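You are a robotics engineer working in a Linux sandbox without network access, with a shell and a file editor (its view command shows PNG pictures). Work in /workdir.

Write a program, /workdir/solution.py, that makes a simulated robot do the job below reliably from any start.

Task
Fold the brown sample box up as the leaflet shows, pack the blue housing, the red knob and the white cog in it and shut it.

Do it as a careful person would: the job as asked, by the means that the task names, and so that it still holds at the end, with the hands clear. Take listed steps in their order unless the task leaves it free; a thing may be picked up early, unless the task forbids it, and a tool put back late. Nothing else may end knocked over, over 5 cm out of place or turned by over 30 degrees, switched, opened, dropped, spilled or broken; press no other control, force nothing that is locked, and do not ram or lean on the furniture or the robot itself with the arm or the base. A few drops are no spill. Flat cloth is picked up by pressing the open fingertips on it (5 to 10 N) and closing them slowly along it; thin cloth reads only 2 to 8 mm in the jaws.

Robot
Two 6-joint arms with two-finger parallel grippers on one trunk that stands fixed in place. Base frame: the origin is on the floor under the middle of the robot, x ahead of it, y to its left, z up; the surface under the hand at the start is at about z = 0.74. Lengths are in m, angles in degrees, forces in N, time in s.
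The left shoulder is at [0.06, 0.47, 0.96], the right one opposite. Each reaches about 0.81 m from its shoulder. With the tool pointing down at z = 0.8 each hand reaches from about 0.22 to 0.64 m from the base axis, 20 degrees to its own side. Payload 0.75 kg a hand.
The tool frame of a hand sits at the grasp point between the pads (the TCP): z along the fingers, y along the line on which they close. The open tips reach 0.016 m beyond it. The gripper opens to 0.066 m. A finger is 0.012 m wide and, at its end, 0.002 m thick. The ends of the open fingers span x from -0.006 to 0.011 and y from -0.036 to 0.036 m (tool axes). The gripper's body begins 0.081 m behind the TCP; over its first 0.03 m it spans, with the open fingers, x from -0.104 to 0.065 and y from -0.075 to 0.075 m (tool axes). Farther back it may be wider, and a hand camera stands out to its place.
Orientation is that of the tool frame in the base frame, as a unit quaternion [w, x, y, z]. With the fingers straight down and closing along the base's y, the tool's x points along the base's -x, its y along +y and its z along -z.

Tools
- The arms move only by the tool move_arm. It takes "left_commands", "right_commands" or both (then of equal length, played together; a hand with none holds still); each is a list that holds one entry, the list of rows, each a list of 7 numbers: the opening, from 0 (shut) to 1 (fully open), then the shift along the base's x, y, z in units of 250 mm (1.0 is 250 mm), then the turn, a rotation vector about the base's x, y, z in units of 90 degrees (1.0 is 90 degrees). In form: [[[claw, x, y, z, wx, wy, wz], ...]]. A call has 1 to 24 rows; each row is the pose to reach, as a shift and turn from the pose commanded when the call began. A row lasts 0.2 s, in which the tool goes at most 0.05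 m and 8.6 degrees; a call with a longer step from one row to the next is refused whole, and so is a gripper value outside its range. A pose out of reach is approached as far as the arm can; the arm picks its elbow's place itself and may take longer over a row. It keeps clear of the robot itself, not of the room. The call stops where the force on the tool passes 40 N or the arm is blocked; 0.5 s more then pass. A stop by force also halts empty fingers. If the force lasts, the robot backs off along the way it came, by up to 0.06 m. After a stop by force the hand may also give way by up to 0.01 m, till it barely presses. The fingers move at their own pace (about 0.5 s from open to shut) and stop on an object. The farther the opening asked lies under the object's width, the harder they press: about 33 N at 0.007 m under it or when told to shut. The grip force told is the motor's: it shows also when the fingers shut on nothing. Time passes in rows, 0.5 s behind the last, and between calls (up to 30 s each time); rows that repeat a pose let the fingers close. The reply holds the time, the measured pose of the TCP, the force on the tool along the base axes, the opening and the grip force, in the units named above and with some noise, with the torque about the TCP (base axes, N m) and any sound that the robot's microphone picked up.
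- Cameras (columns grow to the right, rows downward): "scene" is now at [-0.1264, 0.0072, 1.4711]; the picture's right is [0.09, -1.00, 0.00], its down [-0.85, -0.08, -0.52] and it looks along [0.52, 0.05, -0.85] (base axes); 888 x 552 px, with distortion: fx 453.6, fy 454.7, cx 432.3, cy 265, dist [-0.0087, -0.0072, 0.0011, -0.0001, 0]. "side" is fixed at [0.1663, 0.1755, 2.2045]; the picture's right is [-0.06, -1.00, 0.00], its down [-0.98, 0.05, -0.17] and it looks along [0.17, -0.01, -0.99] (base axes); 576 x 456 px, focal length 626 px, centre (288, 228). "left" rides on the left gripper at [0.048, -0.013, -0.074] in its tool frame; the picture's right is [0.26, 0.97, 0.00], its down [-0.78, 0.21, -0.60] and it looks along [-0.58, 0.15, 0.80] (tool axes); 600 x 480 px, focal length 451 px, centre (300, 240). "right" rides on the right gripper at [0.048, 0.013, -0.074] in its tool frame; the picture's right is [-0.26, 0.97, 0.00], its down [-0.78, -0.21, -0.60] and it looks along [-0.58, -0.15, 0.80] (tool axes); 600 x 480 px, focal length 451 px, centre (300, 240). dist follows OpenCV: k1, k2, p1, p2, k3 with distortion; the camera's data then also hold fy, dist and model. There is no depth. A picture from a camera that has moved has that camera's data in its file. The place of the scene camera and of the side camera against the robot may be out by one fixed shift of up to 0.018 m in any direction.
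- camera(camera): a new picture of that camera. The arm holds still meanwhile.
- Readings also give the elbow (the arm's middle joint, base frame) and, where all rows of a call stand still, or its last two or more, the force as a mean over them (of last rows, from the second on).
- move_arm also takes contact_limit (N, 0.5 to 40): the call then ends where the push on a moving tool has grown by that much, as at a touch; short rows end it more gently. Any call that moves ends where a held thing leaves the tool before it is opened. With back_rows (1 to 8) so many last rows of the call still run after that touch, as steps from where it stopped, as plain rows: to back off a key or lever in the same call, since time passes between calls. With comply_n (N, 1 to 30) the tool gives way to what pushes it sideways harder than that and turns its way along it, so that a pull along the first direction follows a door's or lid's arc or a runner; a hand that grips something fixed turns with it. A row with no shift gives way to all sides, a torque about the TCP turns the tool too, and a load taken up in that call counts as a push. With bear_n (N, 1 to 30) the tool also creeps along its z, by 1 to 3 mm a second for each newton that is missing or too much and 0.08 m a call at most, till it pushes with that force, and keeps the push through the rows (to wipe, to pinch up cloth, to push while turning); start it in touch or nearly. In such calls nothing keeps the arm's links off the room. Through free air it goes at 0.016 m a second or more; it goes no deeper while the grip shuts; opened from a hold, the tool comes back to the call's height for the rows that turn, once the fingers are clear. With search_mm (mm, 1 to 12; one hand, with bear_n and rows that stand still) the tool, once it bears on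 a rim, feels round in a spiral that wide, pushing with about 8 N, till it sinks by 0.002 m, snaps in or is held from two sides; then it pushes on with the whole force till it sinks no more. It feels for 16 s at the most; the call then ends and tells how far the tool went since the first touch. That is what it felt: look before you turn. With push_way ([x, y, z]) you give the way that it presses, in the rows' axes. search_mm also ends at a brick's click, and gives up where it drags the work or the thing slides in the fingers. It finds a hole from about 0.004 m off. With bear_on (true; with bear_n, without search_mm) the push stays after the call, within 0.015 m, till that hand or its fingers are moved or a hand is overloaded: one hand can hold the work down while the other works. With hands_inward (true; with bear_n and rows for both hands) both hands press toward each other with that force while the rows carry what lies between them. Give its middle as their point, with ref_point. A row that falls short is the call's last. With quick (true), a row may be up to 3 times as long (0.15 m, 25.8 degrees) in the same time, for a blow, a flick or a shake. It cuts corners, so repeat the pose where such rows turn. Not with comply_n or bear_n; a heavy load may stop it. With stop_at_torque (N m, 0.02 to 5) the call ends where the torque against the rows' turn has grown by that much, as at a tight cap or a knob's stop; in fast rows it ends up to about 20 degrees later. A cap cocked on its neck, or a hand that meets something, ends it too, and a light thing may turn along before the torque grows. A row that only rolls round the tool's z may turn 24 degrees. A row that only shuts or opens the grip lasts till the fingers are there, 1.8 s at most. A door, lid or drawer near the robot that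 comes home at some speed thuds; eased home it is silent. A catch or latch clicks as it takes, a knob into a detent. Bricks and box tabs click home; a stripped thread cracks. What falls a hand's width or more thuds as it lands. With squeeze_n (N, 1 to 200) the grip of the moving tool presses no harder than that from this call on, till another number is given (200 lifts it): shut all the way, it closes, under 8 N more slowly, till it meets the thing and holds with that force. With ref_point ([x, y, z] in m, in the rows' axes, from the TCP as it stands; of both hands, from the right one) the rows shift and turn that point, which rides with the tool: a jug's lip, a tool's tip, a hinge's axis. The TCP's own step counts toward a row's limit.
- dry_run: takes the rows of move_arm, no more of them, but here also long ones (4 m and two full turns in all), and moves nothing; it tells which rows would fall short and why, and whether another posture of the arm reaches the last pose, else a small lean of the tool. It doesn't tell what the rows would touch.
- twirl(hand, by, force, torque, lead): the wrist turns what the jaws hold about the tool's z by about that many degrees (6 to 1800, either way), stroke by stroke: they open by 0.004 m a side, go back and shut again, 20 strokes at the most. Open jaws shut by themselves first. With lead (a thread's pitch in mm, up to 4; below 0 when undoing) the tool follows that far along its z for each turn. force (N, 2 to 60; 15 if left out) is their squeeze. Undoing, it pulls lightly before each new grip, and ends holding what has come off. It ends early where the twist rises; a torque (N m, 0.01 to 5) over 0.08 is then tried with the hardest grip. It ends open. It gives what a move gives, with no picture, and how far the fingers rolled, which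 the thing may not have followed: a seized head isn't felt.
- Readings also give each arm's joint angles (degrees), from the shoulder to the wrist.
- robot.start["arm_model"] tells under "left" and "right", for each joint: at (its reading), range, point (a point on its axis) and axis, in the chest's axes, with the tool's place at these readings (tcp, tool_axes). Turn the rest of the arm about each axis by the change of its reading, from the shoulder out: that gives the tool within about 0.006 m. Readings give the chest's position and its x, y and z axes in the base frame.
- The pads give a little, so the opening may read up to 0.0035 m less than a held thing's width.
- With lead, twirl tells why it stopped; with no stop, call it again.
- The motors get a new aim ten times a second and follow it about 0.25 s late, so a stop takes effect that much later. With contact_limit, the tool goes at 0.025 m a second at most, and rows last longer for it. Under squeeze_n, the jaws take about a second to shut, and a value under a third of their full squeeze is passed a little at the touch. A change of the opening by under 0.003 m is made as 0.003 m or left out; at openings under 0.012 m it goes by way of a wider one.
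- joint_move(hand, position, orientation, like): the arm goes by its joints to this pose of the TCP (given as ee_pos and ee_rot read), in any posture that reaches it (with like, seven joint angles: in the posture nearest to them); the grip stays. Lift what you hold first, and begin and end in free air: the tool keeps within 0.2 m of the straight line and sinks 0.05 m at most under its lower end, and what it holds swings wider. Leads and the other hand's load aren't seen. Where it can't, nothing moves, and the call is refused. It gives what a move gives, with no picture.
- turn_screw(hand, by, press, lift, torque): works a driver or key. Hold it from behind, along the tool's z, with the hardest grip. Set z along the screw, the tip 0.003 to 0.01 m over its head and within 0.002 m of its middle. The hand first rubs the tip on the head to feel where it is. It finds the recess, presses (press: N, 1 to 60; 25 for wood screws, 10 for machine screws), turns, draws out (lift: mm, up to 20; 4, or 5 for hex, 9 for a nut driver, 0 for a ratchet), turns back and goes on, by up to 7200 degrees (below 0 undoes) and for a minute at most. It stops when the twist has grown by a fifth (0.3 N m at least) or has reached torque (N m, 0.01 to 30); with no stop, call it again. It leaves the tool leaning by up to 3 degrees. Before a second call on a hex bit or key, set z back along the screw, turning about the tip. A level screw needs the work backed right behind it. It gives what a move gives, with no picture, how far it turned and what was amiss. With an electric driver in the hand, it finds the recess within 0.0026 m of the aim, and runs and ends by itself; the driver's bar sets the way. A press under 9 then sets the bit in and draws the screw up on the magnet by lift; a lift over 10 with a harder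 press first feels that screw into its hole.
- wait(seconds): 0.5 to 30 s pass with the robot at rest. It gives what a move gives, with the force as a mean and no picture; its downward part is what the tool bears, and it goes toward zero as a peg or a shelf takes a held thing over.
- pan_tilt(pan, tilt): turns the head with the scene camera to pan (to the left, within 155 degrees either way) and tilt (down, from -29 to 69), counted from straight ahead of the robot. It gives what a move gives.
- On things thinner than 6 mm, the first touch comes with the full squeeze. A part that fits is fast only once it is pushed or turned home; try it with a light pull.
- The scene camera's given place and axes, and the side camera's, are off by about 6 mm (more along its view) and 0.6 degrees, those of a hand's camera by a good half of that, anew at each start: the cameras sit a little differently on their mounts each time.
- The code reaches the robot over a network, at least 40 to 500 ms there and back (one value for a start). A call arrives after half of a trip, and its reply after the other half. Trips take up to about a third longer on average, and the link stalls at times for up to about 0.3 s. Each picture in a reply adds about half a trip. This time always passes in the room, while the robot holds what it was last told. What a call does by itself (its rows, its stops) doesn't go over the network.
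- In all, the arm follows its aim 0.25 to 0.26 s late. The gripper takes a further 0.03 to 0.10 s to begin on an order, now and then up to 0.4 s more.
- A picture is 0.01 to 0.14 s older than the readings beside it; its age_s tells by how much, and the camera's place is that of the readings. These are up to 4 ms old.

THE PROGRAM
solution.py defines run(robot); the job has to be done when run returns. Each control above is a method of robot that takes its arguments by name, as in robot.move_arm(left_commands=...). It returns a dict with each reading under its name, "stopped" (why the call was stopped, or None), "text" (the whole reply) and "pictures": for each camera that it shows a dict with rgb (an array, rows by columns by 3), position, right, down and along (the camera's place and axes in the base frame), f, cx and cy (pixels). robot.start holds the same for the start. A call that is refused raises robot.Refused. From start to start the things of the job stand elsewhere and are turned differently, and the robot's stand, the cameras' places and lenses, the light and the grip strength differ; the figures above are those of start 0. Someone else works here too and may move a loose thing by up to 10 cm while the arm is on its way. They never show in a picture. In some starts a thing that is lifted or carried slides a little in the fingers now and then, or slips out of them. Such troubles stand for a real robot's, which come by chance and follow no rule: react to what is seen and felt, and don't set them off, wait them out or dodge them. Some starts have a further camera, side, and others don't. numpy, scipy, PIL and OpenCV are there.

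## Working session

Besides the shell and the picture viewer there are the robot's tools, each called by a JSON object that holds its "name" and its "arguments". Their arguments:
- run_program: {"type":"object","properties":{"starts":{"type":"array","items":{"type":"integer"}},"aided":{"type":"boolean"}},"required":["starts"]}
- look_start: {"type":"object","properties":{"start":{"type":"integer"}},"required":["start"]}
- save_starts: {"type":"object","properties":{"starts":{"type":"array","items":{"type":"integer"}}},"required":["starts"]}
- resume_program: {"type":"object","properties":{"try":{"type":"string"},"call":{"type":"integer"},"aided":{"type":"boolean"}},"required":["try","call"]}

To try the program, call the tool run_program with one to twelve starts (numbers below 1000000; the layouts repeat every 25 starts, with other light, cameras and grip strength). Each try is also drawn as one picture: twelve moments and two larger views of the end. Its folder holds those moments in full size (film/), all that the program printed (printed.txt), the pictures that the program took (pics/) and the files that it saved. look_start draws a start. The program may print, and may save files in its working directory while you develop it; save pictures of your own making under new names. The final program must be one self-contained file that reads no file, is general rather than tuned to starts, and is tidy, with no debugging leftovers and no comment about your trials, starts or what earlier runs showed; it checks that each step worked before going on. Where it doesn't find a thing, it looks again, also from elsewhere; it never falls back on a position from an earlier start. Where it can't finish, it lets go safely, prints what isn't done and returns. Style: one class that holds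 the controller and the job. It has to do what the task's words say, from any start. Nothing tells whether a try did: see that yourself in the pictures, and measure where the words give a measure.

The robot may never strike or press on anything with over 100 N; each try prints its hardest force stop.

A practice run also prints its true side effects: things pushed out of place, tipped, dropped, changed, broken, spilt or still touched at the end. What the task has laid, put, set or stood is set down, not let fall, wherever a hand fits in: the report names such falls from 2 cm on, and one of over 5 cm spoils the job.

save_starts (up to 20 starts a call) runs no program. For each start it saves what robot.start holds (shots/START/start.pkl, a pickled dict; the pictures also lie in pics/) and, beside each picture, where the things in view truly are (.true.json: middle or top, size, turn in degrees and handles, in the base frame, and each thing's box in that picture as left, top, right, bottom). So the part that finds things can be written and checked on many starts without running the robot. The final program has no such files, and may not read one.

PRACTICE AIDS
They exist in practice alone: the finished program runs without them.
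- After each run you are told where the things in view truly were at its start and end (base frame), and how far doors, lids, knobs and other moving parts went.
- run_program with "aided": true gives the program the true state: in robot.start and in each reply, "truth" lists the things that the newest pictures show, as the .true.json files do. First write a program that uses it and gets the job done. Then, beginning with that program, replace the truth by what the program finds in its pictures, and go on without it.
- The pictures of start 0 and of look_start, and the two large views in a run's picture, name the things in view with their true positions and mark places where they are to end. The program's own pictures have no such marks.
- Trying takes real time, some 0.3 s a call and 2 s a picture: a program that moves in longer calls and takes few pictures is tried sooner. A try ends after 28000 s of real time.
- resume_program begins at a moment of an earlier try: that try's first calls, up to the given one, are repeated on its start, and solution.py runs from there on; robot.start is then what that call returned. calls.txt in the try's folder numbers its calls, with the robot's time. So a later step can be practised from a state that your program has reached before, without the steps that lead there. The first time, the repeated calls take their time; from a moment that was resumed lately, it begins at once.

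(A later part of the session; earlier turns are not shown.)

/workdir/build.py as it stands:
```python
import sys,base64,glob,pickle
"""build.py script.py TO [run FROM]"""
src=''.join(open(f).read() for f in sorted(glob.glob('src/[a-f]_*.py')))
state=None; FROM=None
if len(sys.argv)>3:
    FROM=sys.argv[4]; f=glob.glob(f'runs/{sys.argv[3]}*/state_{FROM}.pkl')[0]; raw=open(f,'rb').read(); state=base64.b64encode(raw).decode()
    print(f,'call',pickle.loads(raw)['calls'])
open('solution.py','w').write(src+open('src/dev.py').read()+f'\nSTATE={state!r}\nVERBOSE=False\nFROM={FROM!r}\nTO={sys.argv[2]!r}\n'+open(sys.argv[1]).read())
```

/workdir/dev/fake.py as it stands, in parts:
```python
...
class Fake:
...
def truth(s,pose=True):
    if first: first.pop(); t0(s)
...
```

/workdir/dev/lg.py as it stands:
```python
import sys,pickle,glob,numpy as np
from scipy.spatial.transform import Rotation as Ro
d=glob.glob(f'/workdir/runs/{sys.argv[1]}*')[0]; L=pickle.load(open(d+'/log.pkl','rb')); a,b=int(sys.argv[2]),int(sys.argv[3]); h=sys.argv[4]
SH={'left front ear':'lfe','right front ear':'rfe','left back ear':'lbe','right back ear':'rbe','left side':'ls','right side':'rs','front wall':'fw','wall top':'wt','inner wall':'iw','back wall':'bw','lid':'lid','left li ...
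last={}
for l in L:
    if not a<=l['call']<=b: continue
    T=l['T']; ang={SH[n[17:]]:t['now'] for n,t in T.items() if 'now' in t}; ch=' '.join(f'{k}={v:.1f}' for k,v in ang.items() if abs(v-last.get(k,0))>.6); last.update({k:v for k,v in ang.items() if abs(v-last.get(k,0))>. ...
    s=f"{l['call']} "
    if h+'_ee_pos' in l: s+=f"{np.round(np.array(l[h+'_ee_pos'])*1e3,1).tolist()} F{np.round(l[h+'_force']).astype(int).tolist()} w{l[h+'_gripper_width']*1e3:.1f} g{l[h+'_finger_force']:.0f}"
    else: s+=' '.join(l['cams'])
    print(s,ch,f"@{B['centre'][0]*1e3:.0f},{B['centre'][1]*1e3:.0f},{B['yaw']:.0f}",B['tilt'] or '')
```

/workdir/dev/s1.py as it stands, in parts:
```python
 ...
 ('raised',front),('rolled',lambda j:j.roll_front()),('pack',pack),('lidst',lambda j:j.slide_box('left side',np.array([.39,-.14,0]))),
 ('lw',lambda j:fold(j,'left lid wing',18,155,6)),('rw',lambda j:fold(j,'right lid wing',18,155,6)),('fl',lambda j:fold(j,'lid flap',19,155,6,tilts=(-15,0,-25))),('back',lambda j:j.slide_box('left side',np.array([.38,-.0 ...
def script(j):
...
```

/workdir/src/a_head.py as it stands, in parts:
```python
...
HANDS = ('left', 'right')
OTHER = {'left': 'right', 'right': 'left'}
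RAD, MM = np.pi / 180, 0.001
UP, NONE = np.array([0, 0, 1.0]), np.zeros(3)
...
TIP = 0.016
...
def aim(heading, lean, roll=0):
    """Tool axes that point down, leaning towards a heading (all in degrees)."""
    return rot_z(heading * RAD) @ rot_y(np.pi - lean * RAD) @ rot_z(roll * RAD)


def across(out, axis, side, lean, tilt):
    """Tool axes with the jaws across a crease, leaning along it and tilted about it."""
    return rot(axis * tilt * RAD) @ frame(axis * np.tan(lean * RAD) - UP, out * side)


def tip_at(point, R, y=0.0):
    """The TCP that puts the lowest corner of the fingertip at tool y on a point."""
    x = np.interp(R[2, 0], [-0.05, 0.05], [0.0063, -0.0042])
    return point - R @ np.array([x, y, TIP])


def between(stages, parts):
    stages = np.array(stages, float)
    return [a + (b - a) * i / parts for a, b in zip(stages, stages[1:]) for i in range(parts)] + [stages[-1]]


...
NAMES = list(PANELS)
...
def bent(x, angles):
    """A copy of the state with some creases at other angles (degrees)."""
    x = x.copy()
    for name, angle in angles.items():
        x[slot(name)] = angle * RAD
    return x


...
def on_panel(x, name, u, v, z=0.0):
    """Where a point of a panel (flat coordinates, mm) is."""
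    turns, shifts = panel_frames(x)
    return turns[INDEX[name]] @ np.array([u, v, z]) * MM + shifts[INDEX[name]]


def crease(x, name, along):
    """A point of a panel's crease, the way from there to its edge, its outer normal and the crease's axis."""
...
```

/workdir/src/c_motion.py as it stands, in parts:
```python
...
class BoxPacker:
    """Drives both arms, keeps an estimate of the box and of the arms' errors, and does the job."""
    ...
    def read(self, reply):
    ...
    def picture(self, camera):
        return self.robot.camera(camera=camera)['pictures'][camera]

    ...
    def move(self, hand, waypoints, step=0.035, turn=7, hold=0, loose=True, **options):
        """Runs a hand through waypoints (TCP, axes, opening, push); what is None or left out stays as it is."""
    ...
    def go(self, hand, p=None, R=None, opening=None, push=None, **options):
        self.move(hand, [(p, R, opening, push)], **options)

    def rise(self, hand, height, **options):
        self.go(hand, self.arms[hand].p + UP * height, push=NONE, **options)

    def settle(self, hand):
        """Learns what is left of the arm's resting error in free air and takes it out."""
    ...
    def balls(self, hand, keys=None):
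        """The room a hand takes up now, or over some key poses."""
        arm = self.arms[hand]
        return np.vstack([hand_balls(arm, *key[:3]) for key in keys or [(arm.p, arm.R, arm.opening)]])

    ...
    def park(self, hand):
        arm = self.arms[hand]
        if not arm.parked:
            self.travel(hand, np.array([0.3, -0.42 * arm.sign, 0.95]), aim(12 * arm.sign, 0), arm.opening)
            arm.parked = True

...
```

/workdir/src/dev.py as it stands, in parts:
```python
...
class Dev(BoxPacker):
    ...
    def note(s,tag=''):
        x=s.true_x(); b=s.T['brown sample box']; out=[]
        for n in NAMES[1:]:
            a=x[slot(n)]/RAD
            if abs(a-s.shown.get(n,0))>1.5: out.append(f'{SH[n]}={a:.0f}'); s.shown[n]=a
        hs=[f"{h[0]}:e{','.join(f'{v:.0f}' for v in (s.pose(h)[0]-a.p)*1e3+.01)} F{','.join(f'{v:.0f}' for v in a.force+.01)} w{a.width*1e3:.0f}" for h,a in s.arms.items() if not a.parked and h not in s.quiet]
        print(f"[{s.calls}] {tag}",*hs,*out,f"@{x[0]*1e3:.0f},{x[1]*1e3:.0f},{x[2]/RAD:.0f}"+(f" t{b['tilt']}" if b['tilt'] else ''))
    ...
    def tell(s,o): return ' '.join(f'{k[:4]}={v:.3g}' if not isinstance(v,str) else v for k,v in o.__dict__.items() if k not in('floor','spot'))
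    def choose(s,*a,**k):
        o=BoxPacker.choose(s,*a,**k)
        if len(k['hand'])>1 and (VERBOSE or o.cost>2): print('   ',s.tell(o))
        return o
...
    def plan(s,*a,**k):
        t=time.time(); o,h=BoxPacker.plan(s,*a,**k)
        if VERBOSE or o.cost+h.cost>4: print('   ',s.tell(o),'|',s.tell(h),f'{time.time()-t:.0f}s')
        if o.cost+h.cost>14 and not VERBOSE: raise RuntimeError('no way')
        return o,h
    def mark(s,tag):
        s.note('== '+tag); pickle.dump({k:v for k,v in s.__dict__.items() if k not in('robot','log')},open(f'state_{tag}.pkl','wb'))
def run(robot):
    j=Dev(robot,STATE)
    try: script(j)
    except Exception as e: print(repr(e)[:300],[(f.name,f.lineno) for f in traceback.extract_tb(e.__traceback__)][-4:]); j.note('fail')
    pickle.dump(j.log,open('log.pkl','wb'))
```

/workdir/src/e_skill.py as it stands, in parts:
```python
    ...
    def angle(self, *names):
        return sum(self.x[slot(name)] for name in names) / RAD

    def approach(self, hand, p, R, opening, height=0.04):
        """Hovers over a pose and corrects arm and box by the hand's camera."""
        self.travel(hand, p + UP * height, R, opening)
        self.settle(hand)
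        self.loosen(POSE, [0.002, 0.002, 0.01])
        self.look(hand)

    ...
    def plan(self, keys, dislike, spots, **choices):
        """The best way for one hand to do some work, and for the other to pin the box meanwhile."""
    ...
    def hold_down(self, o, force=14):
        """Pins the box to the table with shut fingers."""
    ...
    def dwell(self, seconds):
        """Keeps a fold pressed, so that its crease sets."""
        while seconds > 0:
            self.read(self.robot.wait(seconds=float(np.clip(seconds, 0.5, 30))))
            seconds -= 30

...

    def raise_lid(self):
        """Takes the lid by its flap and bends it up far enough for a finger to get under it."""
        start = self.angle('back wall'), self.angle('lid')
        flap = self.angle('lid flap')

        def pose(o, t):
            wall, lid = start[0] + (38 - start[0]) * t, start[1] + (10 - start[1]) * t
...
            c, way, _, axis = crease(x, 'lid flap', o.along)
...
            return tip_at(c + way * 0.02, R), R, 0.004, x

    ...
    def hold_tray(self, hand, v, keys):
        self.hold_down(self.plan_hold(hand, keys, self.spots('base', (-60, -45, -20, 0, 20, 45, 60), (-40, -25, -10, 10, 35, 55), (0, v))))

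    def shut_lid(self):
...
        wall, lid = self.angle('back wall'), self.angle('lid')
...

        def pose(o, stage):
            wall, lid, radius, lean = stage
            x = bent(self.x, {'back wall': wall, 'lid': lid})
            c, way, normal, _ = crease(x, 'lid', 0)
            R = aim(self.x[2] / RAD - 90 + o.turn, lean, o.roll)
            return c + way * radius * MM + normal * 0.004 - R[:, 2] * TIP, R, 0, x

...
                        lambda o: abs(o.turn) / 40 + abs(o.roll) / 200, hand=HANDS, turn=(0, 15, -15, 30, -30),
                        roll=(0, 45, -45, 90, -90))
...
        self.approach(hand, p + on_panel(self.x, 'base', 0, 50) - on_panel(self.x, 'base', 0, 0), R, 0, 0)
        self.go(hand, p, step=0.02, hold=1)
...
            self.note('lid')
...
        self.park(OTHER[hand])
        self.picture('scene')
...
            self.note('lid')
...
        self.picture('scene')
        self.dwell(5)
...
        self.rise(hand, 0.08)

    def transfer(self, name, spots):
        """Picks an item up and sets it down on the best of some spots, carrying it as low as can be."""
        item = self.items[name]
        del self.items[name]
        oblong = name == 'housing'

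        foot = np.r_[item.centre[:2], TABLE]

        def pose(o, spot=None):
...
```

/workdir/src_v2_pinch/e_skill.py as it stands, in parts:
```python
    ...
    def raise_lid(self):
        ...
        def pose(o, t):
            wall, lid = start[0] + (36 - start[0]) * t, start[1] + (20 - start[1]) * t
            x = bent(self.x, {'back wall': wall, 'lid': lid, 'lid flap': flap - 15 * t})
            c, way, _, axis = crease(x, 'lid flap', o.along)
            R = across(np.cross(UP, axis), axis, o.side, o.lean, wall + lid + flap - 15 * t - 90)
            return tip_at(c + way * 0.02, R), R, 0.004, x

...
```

```bash
cd /workdir; python3 - <<'E'
p='src/e_skill.py'; s=open(p).read()
s=s.replace("start[0] + (36 - start[0]) * t, start[1] + (20 - start[1]) * t","start[0] + (38 - start[0]) * t, start[1] + (10 - start[1]) * t").replace("flap - 15 * t","flap - 6 * t")
a=s.index("    def shut_lid"); b=s.index("    def transfer")
s=s[:a]+'''    def shut_lid(self):
        """Pushes the lid up from below and over, and presses it shut."""
        wall, lid = self.angle('back wall'), self.angle('lid')
        rising = between([(wall - 5, lid - 4, 135, 55), (max(wall, 40), max(lid, 14), 135, 55), (70, 18, 130, 55),
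                          (90, 22, 125, 50), (90, 42, 122, 45)], 3)
        closing = between([rising[-1], (86, 62, 118, 40), (83, 80, 116, 35), (86, 90, 116, 35), (93, 90, 120, 35)], 3)

        def pose(o, stage):
            wall, lid, radius, lean = stage
            x = bent(self.x, {'back wall': wall, 'lid': lid})
            c, way, normal, _ = crease(x, 'lid', 0)
            R = aim(self.x[2] / RAD - 90 + o.turn, lean, o.roll)
            return c + way * radius * MM + normal * 0.004 - R[:, 2] * TIP, R, 0, x

        o = self.choose(lambda o: [pose(o, stage) for stage in (rising + closing)[::3]],
                        lambda o: abs(o.turn) / 40 + abs(o.roll) / 200, hand=HANDS, turn=(0, 15, -15, 30, -30),
                        roll=(0, 45, -45, 90, -90))
        hand, other = o.hand, self.arms[OTHER[o.hand]]
        self.hold_tray(OTHER[hand], -25, [pose(o, stage) for stage in rising[::3]])
        p, R = pose(o, rising[0])[:2]
        self.approach(hand, p + on_panel(self.x, 'base', 0, 50) - on_panel(self.x, 'base', 0, 0), R, 0, 0)
        self.go(hand, p, step=0.02, hold=1)
        for i in range(1, len(rising), 3):
            self.move(hand, [pose(o, stage)[:2] for stage in rising[i:i + 3]], step=0.02, hold=1)
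            self.note('lid')
        self.x = pose(o, rising[-1])[3]
        self.move(OTHER[hand], [(None, None, None, NONE), (other.p - other.R[:, 2] * 0.09,)], step=0.02)
        self.park(OTHER[hand])
        self.picture('scene')
        self.note('free')
        for i in range(1, len(closing), 2):
            self.move(hand, [pose(o, stage)[:2] for stage in closing[i:i + 2]], step=0.012, hold=1)
            self.note('lid')
        self.go(hand, push=-UP * 12, hold=3)
        self.picture('scene')
        self.dwell(5)
        self.x = pose(o, closing[-1])[3]
        self.rise(hand, 0.08)

'''+s[b:]
open(p,'w').write(s)
p='src/dev.py'; s=open(p).read()
s=s.replace("    def plan(s,","    def hold_down(s,o,*a):\n        if o.cost>2.5: print('    hold',s.tell(o))\n        BoxPacker.hold_down(s,o,*a)\n    def plan(s,")
open(p,'w').write(s)
E
python3 build.py dev/s1.py shut 054 back
```

```text
runs/054_start4/state_back.pkl call 622
```

{"name": "resume_program", "arguments": {"try": "054_start4", "call": 622, "aided": true}}

```text
start 4: the program ran to its end; ended at 1347 s after 58 calls; force stops 0; side effects: sample box flap is still touched; picture: runs/056_start4/film.png
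truly, at the start (base frame, m): brown sample box middle [0.435, -0.02, 0.741], turned -2.0 degrees; blue housing middle [0.62, 0.39, 0.75], turned 100.0 degrees; brown sample box inside top [0.435, -0.019, 0.743], turned -2.0 degrees; red knob middle [0.516, -0.27, 0.75], turned -91.0 degrees; white cog middle [0.295, -0.218, 0.75], turned -129.0 degrees; brown sample box left back ear middle [0.321, 0.091, 0.741], turned to 0.0 degrees (shut 90.0, open 0.0); brown sample box left lid wing middle [0.335, 0.198, 0.741], turned to 0.0 degrees (shut 90.0, open 0.0); brown sample box back wall middle [0.438, 0.088, 0.741], turned to -0.0 degrees (shut 90.0, open 0.0); brown sample box left side middle [0.317, -0.016, 0.741], turned to 0.0 degrees (shut 90.0, open 0.0); brown sample box lid middle [0.442, 0.191, 0.741], turned to 0.0 degrees (shut 90.0, open 0.0); brown sample box left front ear middle [0.313, -0.124, 0.741], turned to -0.0 degrees (shut 90.0, open 0.0); brown sample box front wall middle [0.431, -0.129, 0.741], turned to -0.0 degrees (shut 90.0, open 0.0); brown sample box wall top middle [0.43, -0.158, 0.741], turned to -0.0 degrees (shut 90.0, open 0.0); brown sample box inner wall middle [0.429, -0.188, 0.741], turned to -0.0 degrees (shut 90.0, open 0.0); brown sample box lid flap middle [0.446, 0.289, 0.741], turned to 0.0 degrees (shut 90.0, open 0.0); brown sample box right back ear middle [0.556, 0.083, 0.741], turned to 0.0 degrees (shut 90.0, open 0.0)
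truly, at the end (base frame, m): brown sample box middle [0.352, -0.196, 0.823], turned -30.0 degrees; blue housing middle [0.344, -0.206, 0.788], turned 150.0 degrees; brown sample box inside top [0.352, -0.197, 0.825], turned -30.0 degrees; red knob middle [0.395, -0.241, 0.768], turned -9.0 degrees; white cog middle [0.304, -0.183, 0.771], turned -30.0 degrees; brown sample box right lid wing middle [0.378, -0.317, 1.0], turned to 101.8 degrees (shut 90.0, open 0.0); brown sample box lid flap middle [0.281, -0.32, 1.062], turned to 69.0 degrees (shut 90.0, open 0.0); brown sample box lid middle [0.315, -0.26, 1.01], turned to 9.2 degrees (shut 90.0, open 0.0); brown sample box right back ear middle [0.394, -0.249, 0.903], turned to 87.2 degrees (shut 90.0, open 0.0); brown sample box left lid wing middle [0.232, -0.232, 1.0], turned to 92.3 degrees (shut 90.0, open 0.0); brown sample box back wall middle [0.346, -0.206, 0.928], turned to 31.1 degrees (shut 90.0, open 0.0); brown sample box right side middle [0.418, -0.265, 0.824], turned to 89.5 degrees (shut 90.0, open 0.0); brown sample box left back ear middle [0.285, -0.187, 0.903], turned to 87.4 degrees (shut 90.0, open 0.0); brown sample box wall top middle [0.325, -0.244, 0.746], turned to 80.0 degrees (shut 90.0, open 0.0); brown sample box right front ear middle [0.392, -0.252, 0.745], turned to 89.6 degrees (shut 90.0, open 0.0); brown sample box left side middle [0.259, -0.173, 0.824], turned to 88.7 degrees (shut 90.0, open 0.0)
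truly, parts that move: brown sample box left back ear turns from 90 (shut) to 0 (open) degrees: 0 at the start, 0 to 88.7 on the way, 87.4 at the end; brown sample box left lid wing turns from 90 (shut) to 0 (open) degrees: 0 at the start, 0 to 92.3 on the way, 92.3 at the end; brown sample box back wall turns from 90 (shut) to 0 (open) degrees: -0 at the start, -0 to 90.5 on the way, 31.1 at the end; brown sample box left side turns from 90 (shut) to 0 (open) degrees: 0 at the start, 0 to 89.1 on the way, 88.7 at the end; brown sample box lid turns from 90 (shut) to 0 (open) degrees: 0 at the start, -0.5 to 36.4 on the way, 9.2 at the end; brown sample box left front ear turns from 90 (shut) to 0 (open) degrees: -0 at the start, -0 to -0 on the way, -0 at the end; brown sample box front wall turns from 90 (shut) to 0 (open) degrees: -0 at the start, -0 to 89.6 on the way, 89.5 at the end; brown sample box wall top turns from 90 (shut) to 0 (open) degrees: -0 at the start, -0 to 80 on the way, 80 at the end
[639] peak l:e-1,1,-2 F-8,12,-2 w2 r:e-1,-0,-2 F-1,-0,11 w0 lid=12 fl=87 @378,-36,-3
[647] == up bw=13 lid=-0 fl=91 lbe=84 @378,-36,-3
    hold right turn=40 lean=25 roll=90 base u=20 v=-25 cost=5.2
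[662] lid l:e1,6,-1 F0,1,-8 w0 r:e0,1,2 F-1,-0,13 w0 bw=41 lid=10 @378,-36,-3
[663] lid l:e2,6,-1 F-7,5,3 w0 r:e0,1,2 F-1,-0,12 w0 bw=72 rbe=88 @378,-36,-3
[664] lid l:e6,7,-1 F-7,10,2 w0 r:e0,1,2 F-1,-0,11 w0 bw=90 lid=16 rbe=90 @378,-36,-3
[665] lid l:e7,5,2 F-7,9,2 w0 r:e0,1,2 F-1,-0,12 w0 lid=36 @378,-36,-3
[668] free l:e5,3,1 F-5,7,3 w0 bw=31 lid=9 fl=69 lbe=87 rbe=87 @352,-196,-30 t89
[669] lid l:e4,3,1 F-10,11,1 w0 @352,-196,-30 t89
[670] lid l:e3,2,0 F-9,12,1 w0 @352,-196,-30 t89
[671] lid l:e4,3,-0 F-9,11,1 w0 @352,-196,-30 t89
[672] lid l:e4,3,0 F-8,11,4 w0 @352,-196,-30 t89
[673] lid l:e4,2,1 F-9,11,3 w0 @352,-196,-30 t89
[674] lid l:e4,5,1 F-8,12,4 w0 @352,-196,-30 t89
[676] peak l:e-0,10,-19 F2,-1,4 w0 @352,-196,-30 t89
[680] == shut @352,-196,-30 t89
```

```bash
cd /workdir; python3 dev/lg.py 056 664 668 right; ls runs/056_start4/film
```

```text
664 [400.3, -62.6, 762.9] F[-2, 0, 11] w0.0 g26 lbe=84.2 lw=92.3 bw=90.5 ls=88.7 lid=16.2 lfe=89.6 fw=89.6 wt=79.9 iw=99.2 fl=91.0 rbe=90.0 rfe=89.6 rw=101.8 rs=89.5 @378,-36,-3 
665 [400.3, -62.5, 762.9] F[-1, 0, 12] w0.0 g26 lid=36.4 @378,-36,-3 
666 [401.4, -102.0, 845.7] F[10, 9, -6] w0.0 g25 lbe=88.7 bw=78.0 lid=21.2 fl=71.3 rbe=88.8 @384,-86,-15 10
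667 [305.7, -418.4, 954.1] F[9, 3, -1] w0.0 g26 lbe=87.4 bw=31.0 lid=9.2 fl=69.2 rbe=87.3 @352,-196,-30 89
668 scene  @352,-196,-30 89
00_1238s.png
01_1238s.png
02_1238s.png
03_1284s.png
04_1284s.png
05_1324s.png
06_1324s.png
07_1334s.png
08_1334s.png
09_1346s.png
10_1346s.png
11_1347s.png
```

View /workdir/runs/056_start4/film.png

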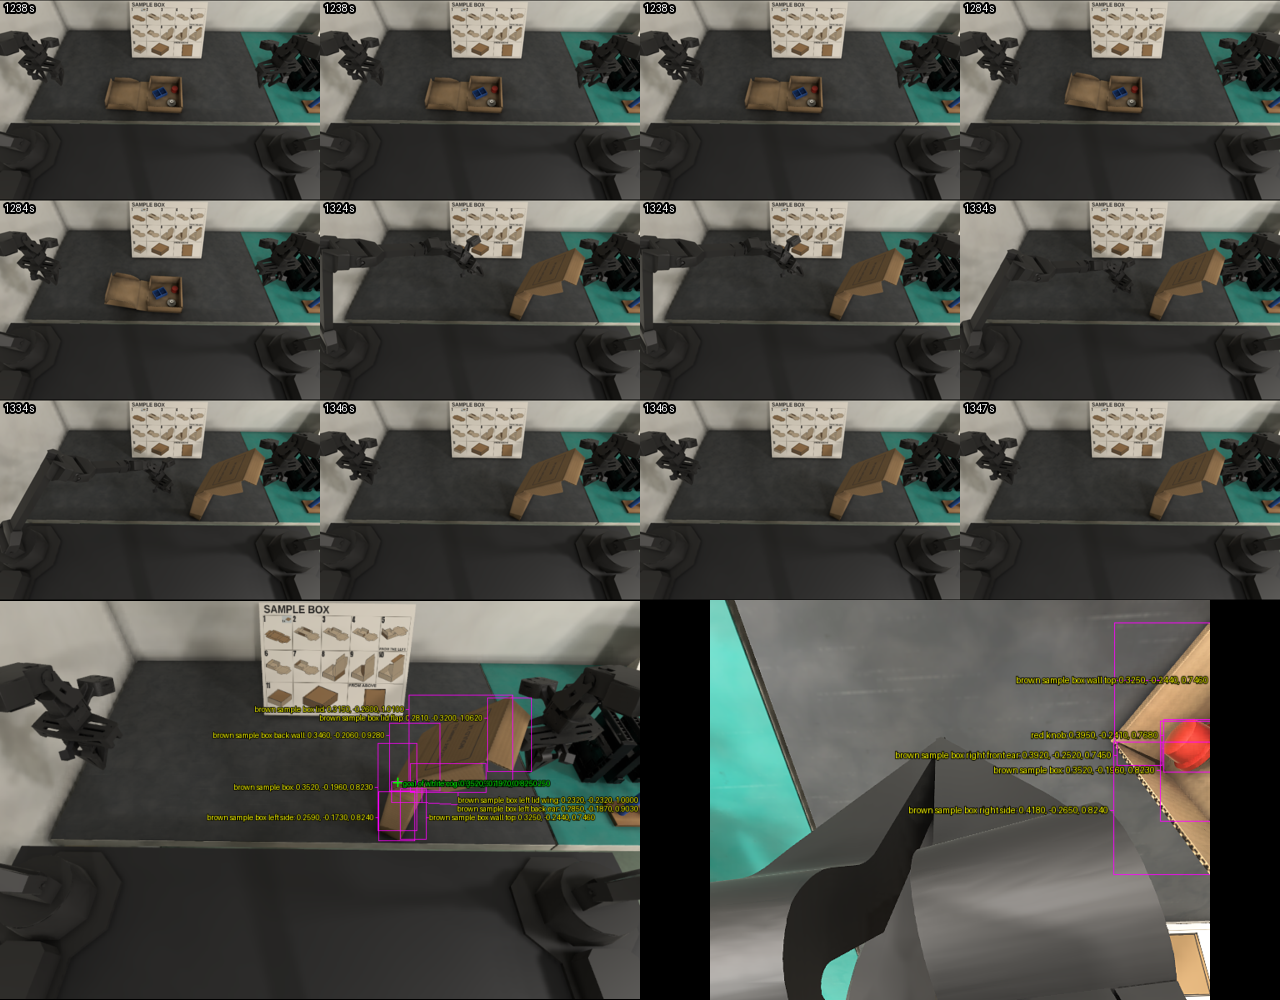

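```bash
cd /workdir; python3 - <<'E'
p='src/e_skill.py'; s=open(p).read()
a=s.index("    def raise_lid"); b=s.index("    def transfer")
s=s[:a]+'''    def grip_front(self, hand, work):
        """Clamps the front wall from the side, clear of the lid's way and of the other hand."""
        def pose(o, back=0.0):
            c, _, normal, axis = crease(self.x, 'front wall', o.along)
            R = across(normal, axis, o.side, o.lean, 0)
            return tip_at(c - normal * 0.0034 + UP * o.height, R) - R[:, 2] * back, R

        def keys(o):
            return ([(*pose(o), 0.01, key[3]) for key in work]
                    + [(*pose(o, back), 0.022, work[-1][3]) for back in (0, 0.03, 0.07)])

        o = self.choose(keys, lambda o: abs(o.along) / 300 + abs(o.lean) / 100 + o.height * 20, self.balls(OTHER[hand], work),
                        hand=[hand], along=(-55, -45, -30, 30, 45, 55), side=(1, -1), height=(0.024, 0.032),
                        lean=(30, -30, 40, -40, 48, -48, 55, -55))
        print(o)
        self.approach(hand, *pose(o, 0.06), 0.04, 0)
        self.go(hand, *pose(o), step=0.02, hold=1)
        self.settle(hand)
        self.go(hand, opening=0, hold=5, squeeze_n=25)

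    def back_off(self, hand, opening, distance):
        arm = self.arms[hand]
        self.go(hand, opening=opening, hold=2)
        self.go(hand, arm.p - arm.R[:, 2] * distance, push=NONE, step=0.025)
        self.park(hand)

    def raise_lid(self, hand):
        """Takes the lid by its flap and bends it up far enough for a finger to get under it."""
        start, flap = np.array([self.angle('back wall'), self.angle('lid')]), self.angle('lid flap')

        def pose(o, t):
            wall, lid = start + ((38, 10) - start) * t
            x = bent(self.x, {'back wall': wall, 'lid': lid, 'lid flap': flap - 6 * t})
            c, way, _, axis = crease(x, 'lid flap', o.along)
            R = across(np.cross(UP, axis), axis, o.side, o.lean, wall + lid + flap - 6 * t - 90)
            return tip_at(c + way * 0.02, R), R, 0.004, x

        o = self.choose(lambda o: [pose(o, t) for t in (0, 0.5, 1)], lambda o: abs(o.along) / 100 + abs(o.lean) / 40,
                        self.balls(OTHER[hand]), hand=[hand], along=(0, 25, -25), side=(1, -1), lean=(0, 15, -15, 30, -30))
        print(o)
        p, R = pose(o, 0)[:2]
        self.approach(hand, p - R[:, 2] * 0.05, R, 0.03, 0)
        self.go(hand, *pose(o, 0)[:2], step=0.02, hold=1)
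        self.settle(hand)
        self.go(hand, opening=0, hold=5, squeeze_n=15)
        self.move(hand, [pose(o, t)[:2] for t in np.linspace(0, 1, 11)[1:]], hold=1)
        self.dwell(5)
        self.move(hand, [pose(o, t)[:2] for t in np.linspace(1, 0.35, 6)[1:]])
        self.x = bent(self.x, {'back wall': 14, 'lid': 0})
        self.back_off(hand, 0.03, 0.05)

    def shut_lid(self):
        """Pushes the lid up from below and over, and presses it shut."""
        rising = between([(9, -4, 135, 55), (40, 14, 135, 55), (70, 18, 130, 55), (90, 22, 125, 50), (90, 50, 122, 45)], 3)
        closing = between([rising[-1], (86, 66, 118, 40), (83, 80, 116, 35), (86, 90, 116, 35), (93, 90, 120, 35)], 3)

        def pose(o, stage):
            wall, lid, radius, lean = stage
            x = bent(self.x, {'back wall': wall, 'lid': lid})
            c, way, normal, _ = crease(x, 'lid', 0)
            R = aim(self.x[2] / RAD - 90 + o.turn, lean, o.roll)
            return c + way * radius * MM + normal * 0.004 - R[:, 2] * TIP, R, 0, x

        o = self.choose(lambda o: [pose(o, stage) for stage in (rising + closing)[::3]],
                        lambda o: abs(o.turn) / 40 + abs(o.roll) / 200, hand=HANDS, turn=(0, 15, -15, 30, -30),
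                        roll=(0, 45, -45, 90, -90))
        hand = o.hand
        self.grip_front(OTHER[hand], [pose(o, stage) for stage in rising[::3]])
        self.raise_lid(hand)
        self.picture('scene')
        self.mark('up')
        p, R = pose(o, rising[0])[:2]
        self.approach(hand, p + on_panel(self.x, 'base', 0, 50) - on_panel(self.x, 'base', 0, 0), R, 0, 0)
        self.go(hand, *pose(o, rising[0])[:2], step=0.02, hold=1)
        for i in range(1, len(rising), 3):
            self.move(hand, [pose(o, stage)[:2] for stage in rising[i:i + 3]], step=0.02, hold=1)
            self.note('lid')
        self.x = pose(o, rising[-1])[3]
        self.back_off(OTHER[hand], 0.022, 0.08)
        self.picture('scene')
        self.note('free')
        for i in range(1, len(closing), 2):
            self.move(hand, [pose(o, stage)[:2] for stage in closing[i:i + 2]], step=0.012, hold=1)
            self.note('lid')
        self.go(hand, push=-UP * 12, hold=3)
        self.picture('scene')
        self.dwell(5)
        self.x = pose(o, closing[-1])[3]
        self.rise(hand, 0.08)

'''+s[b:]
open(p,'w').write(s)
p='dev/s1.py'; s=open(p).read()
s=s.replace("('up',lambda j:j.raise_lid()),","")
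open(p,'w').write(s)
E
cat > dev/st2.py <<'E'
import sys
sys.argv=[sys.argv[0],'4']+sys.argv[1:]
src=open('dev/fake.py').read().rsplit('run(Fake',1)[0]; exec(src)
j=Dev(Fake(4)); j.truth(); j.items={}
x0=bent(j.x,{n:95 for n in NAMES[1:] if n!='lid' and n!='back wall'}); x0=bent(x0,{n:90 for n in NAMES[1:] if 'lid' not in n and n!='back wall'})
for x,y in eval(sys.argv[2]):
    print('station',x,y); j.x=x0.copy(); j.x[:3]=x,y,0; j.shut_lid()
E
python3 build.py dev/s1.py shut; python3 dev/st2.py "[(.378,-.036),(.40,-.03),(.42,0),(.40,.03)]"
```

```text
station 0.378 -0.036
shut_lid
    left turn=0 roll=-45 cost=0.349
namespace(hand='right', along=-55, side=-1, height=0.024, lean=-40, cost=np.float64(1.5761281524840018))
raise_lid left
namespace(hand='left', along=0, side=1, lean=15, cost=np.float64(0.4448530874265527))
== up 15.0
station 0.4 -0.03
shut_lid
    left turn=0 roll=-45 cost=0.345
namespace(hand='right', along=-55, side=-1, height=0.024, lean=-40, cost=np.float64(1.3919078918719743))
raise_lid left
namespace(hand='left', along=0, side=1, lean=15, cost=np.float64(0.4640583682376195))
== up 53.800000000000004
station 0.42 0
shut_lid
    left turn=0 roll=-45 cost=0.342
namespace(hand='right', along=-45, side=-1, height=0.024, lean=-48, cost=np.float64(1.2570999723736929))
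raise_lid left
namespace(hand='left', along=0, side=1, lean=15, cost=np.float64(0.44538018554501374))
== up 92.0
station 0.4 0.03
shut_lid
    left turn=0 roll=-45 cost=0.347
namespace(hand='right', along=-55, side=-1, height=0.024, lean=-40, cost=np.float64(1.381785049729681))
raise_lid left
namespace(hand='left', along=0, side=1, lean=0, cost=np.float64(0.05563123740783059))
== up 130.20000000000002
```

```bash
cd /workdir && ls && wc -l src/* dev/* && cat build.py && cat src/a_head.py
```

```text
build.py
dev
last.sh
pics
runs
shots
solution.py
src
src_v2_pinch
start0
v
   249 src/a_head.py
   124 src/b_image.py
   202 src/c_motion.py
    61 src/d_see.py
    68 src/dev.py
   394 src/e_skill.py
   109 dev/base.py
   112 dev/c1.py
    19 dev/e1.py
    15 dev/e10.py
    27 dev/e11.py
    30 dev/e12.py
    25 dev/e2.py
    18 dev/e3.py
    14 dev/e4.py
    27 dev/e5.py
    28 dev/e6.py
    29 dev/e7.py
    21 dev/e8.py
    17 dev/e9.py
    36 dev/fake.py
    48 dev/fing.py
    25 dev/fitarm.py
    11 dev/fitk.py
    73 dev/flat.py
    19 dev/geo.py
    25 dev/handov.py
    41 dev/kin.py
    12 dev/kin2.py
    12 dev/lg.py
    14 dev/mont.py
    84 dev/p1.py
    11 dev/plot.py
    12 dev/raw.py
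    25 dev/rect.py
    25 dev/s1.py
     8 dev/show.py
     9 dev/st.py
     7 dev/st2.py
    19 dev/top.py
   150 dev/vis1.py
    32 dev/x1.py
    14 dev/x2.py
  2301 total
import sys,base64,glob,pickle
"""build.py script.py TO [run FROM]"""
src=''.join(open(f).read() for f in sorted(glob.glob('src/[a-f]_*.py')))
state=None; FROM=None
if len(sys.argv)>3:
    FROM=sys.argv[4]; f=glob.glob(f'runs/{sys.argv[3]}*/state_{FROM}.pkl')[0]; raw=open(f,'rb').read(); state=base64.b64encode(raw).decode()
    print(f,'call',pickle.loads(raw)['calls'])
open('solution.py','w').write(src+open('src/dev.py').read()+f'\nSTATE={state!r}\nVERBOSE=False\nFROM={FROM!r}\nTO={sys.argv[2]!r}\n'+open(sys.argv[1]).read())
"""Folds the sample box, packs the housing, the knob and the cog, and shuts the lid."""
import re
from itertools import product
from types import SimpleNamespace

import cv2
import numpy as np
from scipy.ndimage import map_coordinates
from scipy.spatial.transform import Rotation

HANDS = ('left', 'right')
OTHER = {'left': 'right', 'right': 'left'}
RAD, MM = np.pi / 180, 0.001
UP, NONE = np.array([0, 0, 1.0]), np.zeros(3)
TABLE = 0.74
CARD = 0.003
OPEN = 0.066
TIP = 0.016
ITEMS = {'housing': SimpleNamespace(width=0.044, radius=0.04, grip=0.004),
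         'knob': SimpleNamespace(width=0.032, radius=0.021, grip=0.007),
         'cog': SimpleNamespace(width=0.041, radius=0.021, grip=0.002)}


# ---------------------------------------------------------------- geometry

def unit(v):
    return np.asarray(v, float) / np.linalg.norm(v)


def wrap(a):
    return (a + np.pi) % (2 * np.pi) - np.pi


def rot(v):
    return cv2.Rodrigues(np.asarray(v, float))[0]


def rotvec(R):
    return Rotation.from_matrix(R).as_rotvec()


def rot_z(a):
    c, s = np.cos(a), np.sin(a)
    return np.array([[c, -s, 0], [s, c, 0], [0, 0, 1]])


def rot_y(a):
    c, s = np.cos(a), np.sin(a)
    return np.array([[c, 0, s], [0, 1, 0], [-s, 0, c]])


def frame(z, y):
    """Tool axes with the fingers along z, closing as nearly along y as can be."""
    z = unit(z)
    y = unit(y - z * (y @ z))
    return np.column_stack([np.cross(y, z), y, z])


def aim(heading, lean, roll=0):
    """Tool axes that point down, leaning towards a heading (all in degrees)."""
    return rot_z(heading * RAD) @ rot_y(np.pi - lean * RAD) @ rot_z(roll * RAD)


def across(out, axis, side, lean, tilt):
    """Tool axes with the jaws across a crease, leaning along it and tilted about it."""
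    return rot(axis * tilt * RAD) @ frame(axis * np.tan(lean * RAD) - UP, out * side)


def tip_at(point, R, y=0.0):
    """The TCP that puts the lowest corner of the fingertip at tool y on a point."""
    x = np.interp(R[2, 0], [-0.05, 0.05], [0.0063, -0.0042])
    return point - R @ np.array([x, y, TIP])


def between(stages, parts):
    stages = np.array(stages, float)
    return [a + (b - a) * i / parts for a, b in zip(stages, stages[1:]) for i in range(parts)] + [stages[-1]]


def over(x):
    return np.maximum(x, 0) ** 2


# ---------------------------------------------------------------- the arms

UPPER, FORE, HAND, BEND = 0.30594, 0.3, 0.2, np.arctan2(0.06, 0.3)
STIFFNESS = np.array([80, 265, 250, 72, 140, 10.4])
STICTION = np.array([0.07, 0.32, 0.22, 0.17, 0.22, 0.18]) * RAD
DRAG = np.array([0, 0.78, 0.81, 0, 0, 0]) * RAD
SAG = np.array([0, 1.64, 1.78, 8.3, 4.7, 0]) * RAD
BODY = np.array([(x, y, -92, 14) for x in (-13, 13) for y in range(-63, 64, 21)]
                + [(54, 13, -80, 13), (-85, 0, -120, 32), (-45, 0, -115, 20)]
                + [(0, 0, -130, 30), (0, 0, -165, 30), (0, 0, -200, 36)]) * MM
FINGER = np.array([(1, 2, 9, 6), (2, 5, -5, 8), (3, 9, -25, 12), (6, 12, -48, 15), (14, 13, -68, 20)]) * MM


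def forward(arm, q, jacobian=False):
    H = rot_z(q[0])
    F = H @ rot_y(q[1] + q[2])
    G = F @ rot_z(q[3])
    R = G @ rot_y(q[4]) @ rot_z(q[5])
    elbow = arm.shoulder + UPPER * H @ rot_y(q[1] + BEND)[:, 2]
    wrist = elbow + FORE * F[:, 2]
    p = wrist + HAND * R[:, 2]
    if not jacobian:
        return p, R
    axes = np.array([UP, H[:, 1], H[:, 1], F[:, 2], G[:, 1], R[:, 2]])
    points = np.array([arm.shoulder, arm.shoulder, elbow, wrist, wrist, wrist])
    return np.vstack([np.cross(axes, p - points).T, axes.T])


def inverse(arm, p, R):
    w = p - HAND * R[:, 2] - arm.shoulder
    span = min(np.linalg.norm(w), UPPER + FORE - 1e-4)
    b = np.arccos((span ** 2 - UPPER ** 2 - FORE ** 2) / (2 * UPPER * FORE))
    q0 = np.arctan2(w[1], w[0])
    q1 = np.arctan2(np.hypot(*w[:2]), w[2]) - np.arctan2(FORE * np.sin(b), UPPER + FORE * np.cos(b)) - BEND
    M = (rot_z(q0) @ rot_y(q1 + b + BEND)).T @ R
    return np.array([q0, q1, b + BEND, np.arctan2(M[1, 2], M[0, 2]), np.arccos(np.clip(M[2, 2], -1, 1)),
                     np.arctan2(M[2, 1], -M[2, 0])])


def strain(arm, p, R):
    """How awkward a pose is for an arm: under 1 is comfortable, over 3 is out of the question."""
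    q = inverse(arm, p, R) / RAD
    span = np.linalg.norm(p - HAND * R[:, 2] - arm.shoulder)
    excess = [(span - 0.53) / 0.035, (0.24 - span) / 0.04, (q[1] - 52) / 9, (abs(q[3]) - 110) / 30,
              (32 - q[4]) / 10, (q[4] - 108) / 9, (abs(q[5]) - 135) / 20]
    return over(np.array(excess)).sum() + abs(q[5]) / 900


def hand_balls(arm, p, R, width):
    """Balls (x, y, z, radius) that cover a hand and its forearm; the first four are its fingertips."""
    fingers = np.stack([FINGER + [0, width / 2, 0, 0]] * 2, 1) * [[1, 1, 1, 1], [1, -1, 1, 1]]
    balls = np.vstack([fingers.reshape(-1, 4), BODY * [1, arm.sign, 1, 1]])
    balls[:, :3] = balls[:, :3] @ R.T + p
    q = inverse(arm, p, R)
    back = -(rot_z(q[0]) @ rot_y(q[1] + q[2]))[:, 2]
    wrist = p - HAND * R[:, 2]
    return np.vstack([balls, [[*(wrist + back * d), r] for d, r in ((.05, .04), (.1, .04), (.16, .03), (.22, .03))]])


def ball_gap(a, b):
    if not len(b):
        return np.full(len(a), 1.0)
    return (np.linalg.norm(a[:, None, :3] - b[None, :, :3], axis=2) - a[:, None, 3] - b[None, :, 3]).min(1)


# ---------------------------------------------------------------- the blank

def rectangle(u0, u1, v0, v1):
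    return [(u0, v0), (u1, v0), (u1, v1), (u0, v1)]


def blank_panels():
    """name: (parent, outline, a point of the crease, its axis), flat, in mm; v runs towards the lid."""
    panels = {
        'base': (None, rectangle(-91.5, 91.5, -81.6, 81.6), None, None),
        'front wall': ('base', rectangle(-91.5, 91.5, -134.8, -81.6), (0, -81.6), (-1, 0)),
        'wall top': ('front wall', rectangle(-89, 89, -141.6, -134.8), (0, -134.8), (-1, 0)),
        'inner wall': ('wall top', [(85.5, -191), (88.5, -141.6), (-88.5, -141.6), (-85.5, -191)], (0, -141.6), (-1, 0)),
        'back wall': ('base', rectangle(-90, 90, 81.6, 134.5), (0, 81.6), (1, 0)),
        'lid': ('back wall', rectangle(-87, 87, 134.5, 287.5), (0, 134.5), (1, 0)),
        'lid flap': ('lid', [(82, 287.5), (70, 331), (-70, 331), (-82, 287.5)], (0, 287.5), (1, 0))}
    ear = [(93, 78.2), (143, 78.2), (143, 118), (133, 137), (93, 137)]
    wing = [(87, 139), (98, 143), (110, 153), (122, 170), (132, 189), (132, 262), (87, 279)]
    for name, s in (('left ', -1), ('right ', 1)):
        def mirrored(outline, t=1):
            return [(u * s, v * t) for u, v in outline][::s * t]
        panels[name + 'side'] = ('base', mirrored(rectangle(91.5, 144.5, -78.2, 78.2)), (91.5 * s, 0), (0, -s))
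        panels[name + 'front ear'] = (name + 'side', mirrored(ear, -1), (0, -78.2), (-1, 0))
        panels[name + 'back ear'] = (name + 'side', mirrored(ear), (0, 78.2), (1, 0))
        panels[name + 'lid wing'] = ('lid', mirrored(wing), (87 * s, 0), (0, -s))
    return panels


def edge_lines(outline):
    """Outward normals and offsets of a convex outline, padded to seven."""
    d = np.roll(outline, -1, 0) - outline
    normals = np.c_[d[:, 1], -d[:, 0]] / np.linalg.norm(d, axis=1)[:, None]
    return np.resize(np.c_[normals, (outline * normals).sum(1)], (7, 3))


PANELS = blank_panels()
NAMES = list(PANELS)
INDEX = {name: i for i, name in enumerate(NAMES)}
OUTLINES = [np.array(PANELS[name][1]) * MM for name in NAMES]
LINES = np.array([edge_lines(outline) for outline in OUTLINES])
FRONT = ('front wall', 'wall top', 'inner wall')
SIDE = SimpleNamespace(length=53, spots=(-30, 30, -50, 50, -65, 65), hold=('base', (-30, -10, 10, 30), range(-60, 61, 20)))
WING = SimpleNamespace(length=45, spots=(235, 250, 215, 200), hold=('lid', (-30, -10, 10, 30), range(150, 271, 24)))
FLAPS = {'left side': SIDE, 'right side': SIDE, 'left lid wing': WING, 'right lid wing': WING,
         'inner wall': SimpleNamespace(length=49.4, spots=(0, 15, -15), hold=('base', (-30, 0, 30), (-20, 10, 35, 55))),
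         'lid flap': SimpleNamespace(length=43.5, spots=(0, 25, -25, 45, -45),
                                     hold=('lid', (-45, -20, 0, 20, 45), (150, 170, 190, 210)))}
POSE, ANGLES, SHAPE = slice(0, 3), slice(3, 17), slice(0, 17)
JOINTS = {'left': slice(17, 23), 'right': slice(23, 29)}
HEAD = slice(29, 35)


def slot(name):
    """Where the state holds the angle of a panel's crease."""
    return 2 + INDEX[name]


def bent(x, angles):
    """A copy of the state with some creases at other angles (degrees)."""
    x = x.copy()
    for name, angle in angles.items():
        x[slot(name)] = angle * RAD
    return x


def panel_frames(x):
    """For each panel the turn and the shift that take its flat coordinates to the base frame."""
    turns, shifts = [rot_z(x[2])], [np.array([x[0], x[1], TABLE + CARD / 2])]
    for name in NAMES[1:]:
        parent, _, point, axis = PANELS[name]
        R, t = turns[INDEX[parent]], shifts[INDEX[parent]]
        fold, c = rot(np.array([*axis, 0]) * x[slot(name)]), np.array([*point, 0]) * MM
        turns.append(R @ fold)
        shifts.append(t + R @ (c - fold @ c))
    return np.array(turns), np.array(shifts)


def on_panel(x, name, u, v, z=0.0):
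    """Where a point of a panel (flat coordinates, mm) is."""
    turns, shifts = panel_frames(x)
    return turns[INDEX[name]] @ np.array([u, v, z]) * MM + shifts[INDEX[name]]


def crease(x, name, along):
    """A point of a panel's crease, the way from there to its edge, its outer normal and the crease's axis."""
    _, _, point, axis = PANELS[name]
    turns, shifts = panel_frames(x)
    R, axis = turns[INDEX[name]], np.array([*axis, 0.0])
    c = (np.array([*point, 0]) + np.abs(axis) * along) * MM
    return R @ c + shifts[INDEX[name]], R @ np.cross(UP, axis), -R[:, 2], R @ axis


def flat_depth(xy):
    """How far points (panels x points x 2) lie outside each panel's outline."""
    return (np.einsum('pnk,pek->pne', xy, LINES[:, :, :2]) - LINES[:, None, :, 2]).max(2)


def card_gap(frames, balls):
    local = np.einsum('pnj,pjk->pnk', balls[None, :, :3] - frames[1][:, None], frames[0])
    distance = np.hypot(np.maximum(flat_depth(local[..., :2]), 0), local[..., 2])
    return distance.min(0) - CARD / 2 - balls[:, 3]
```

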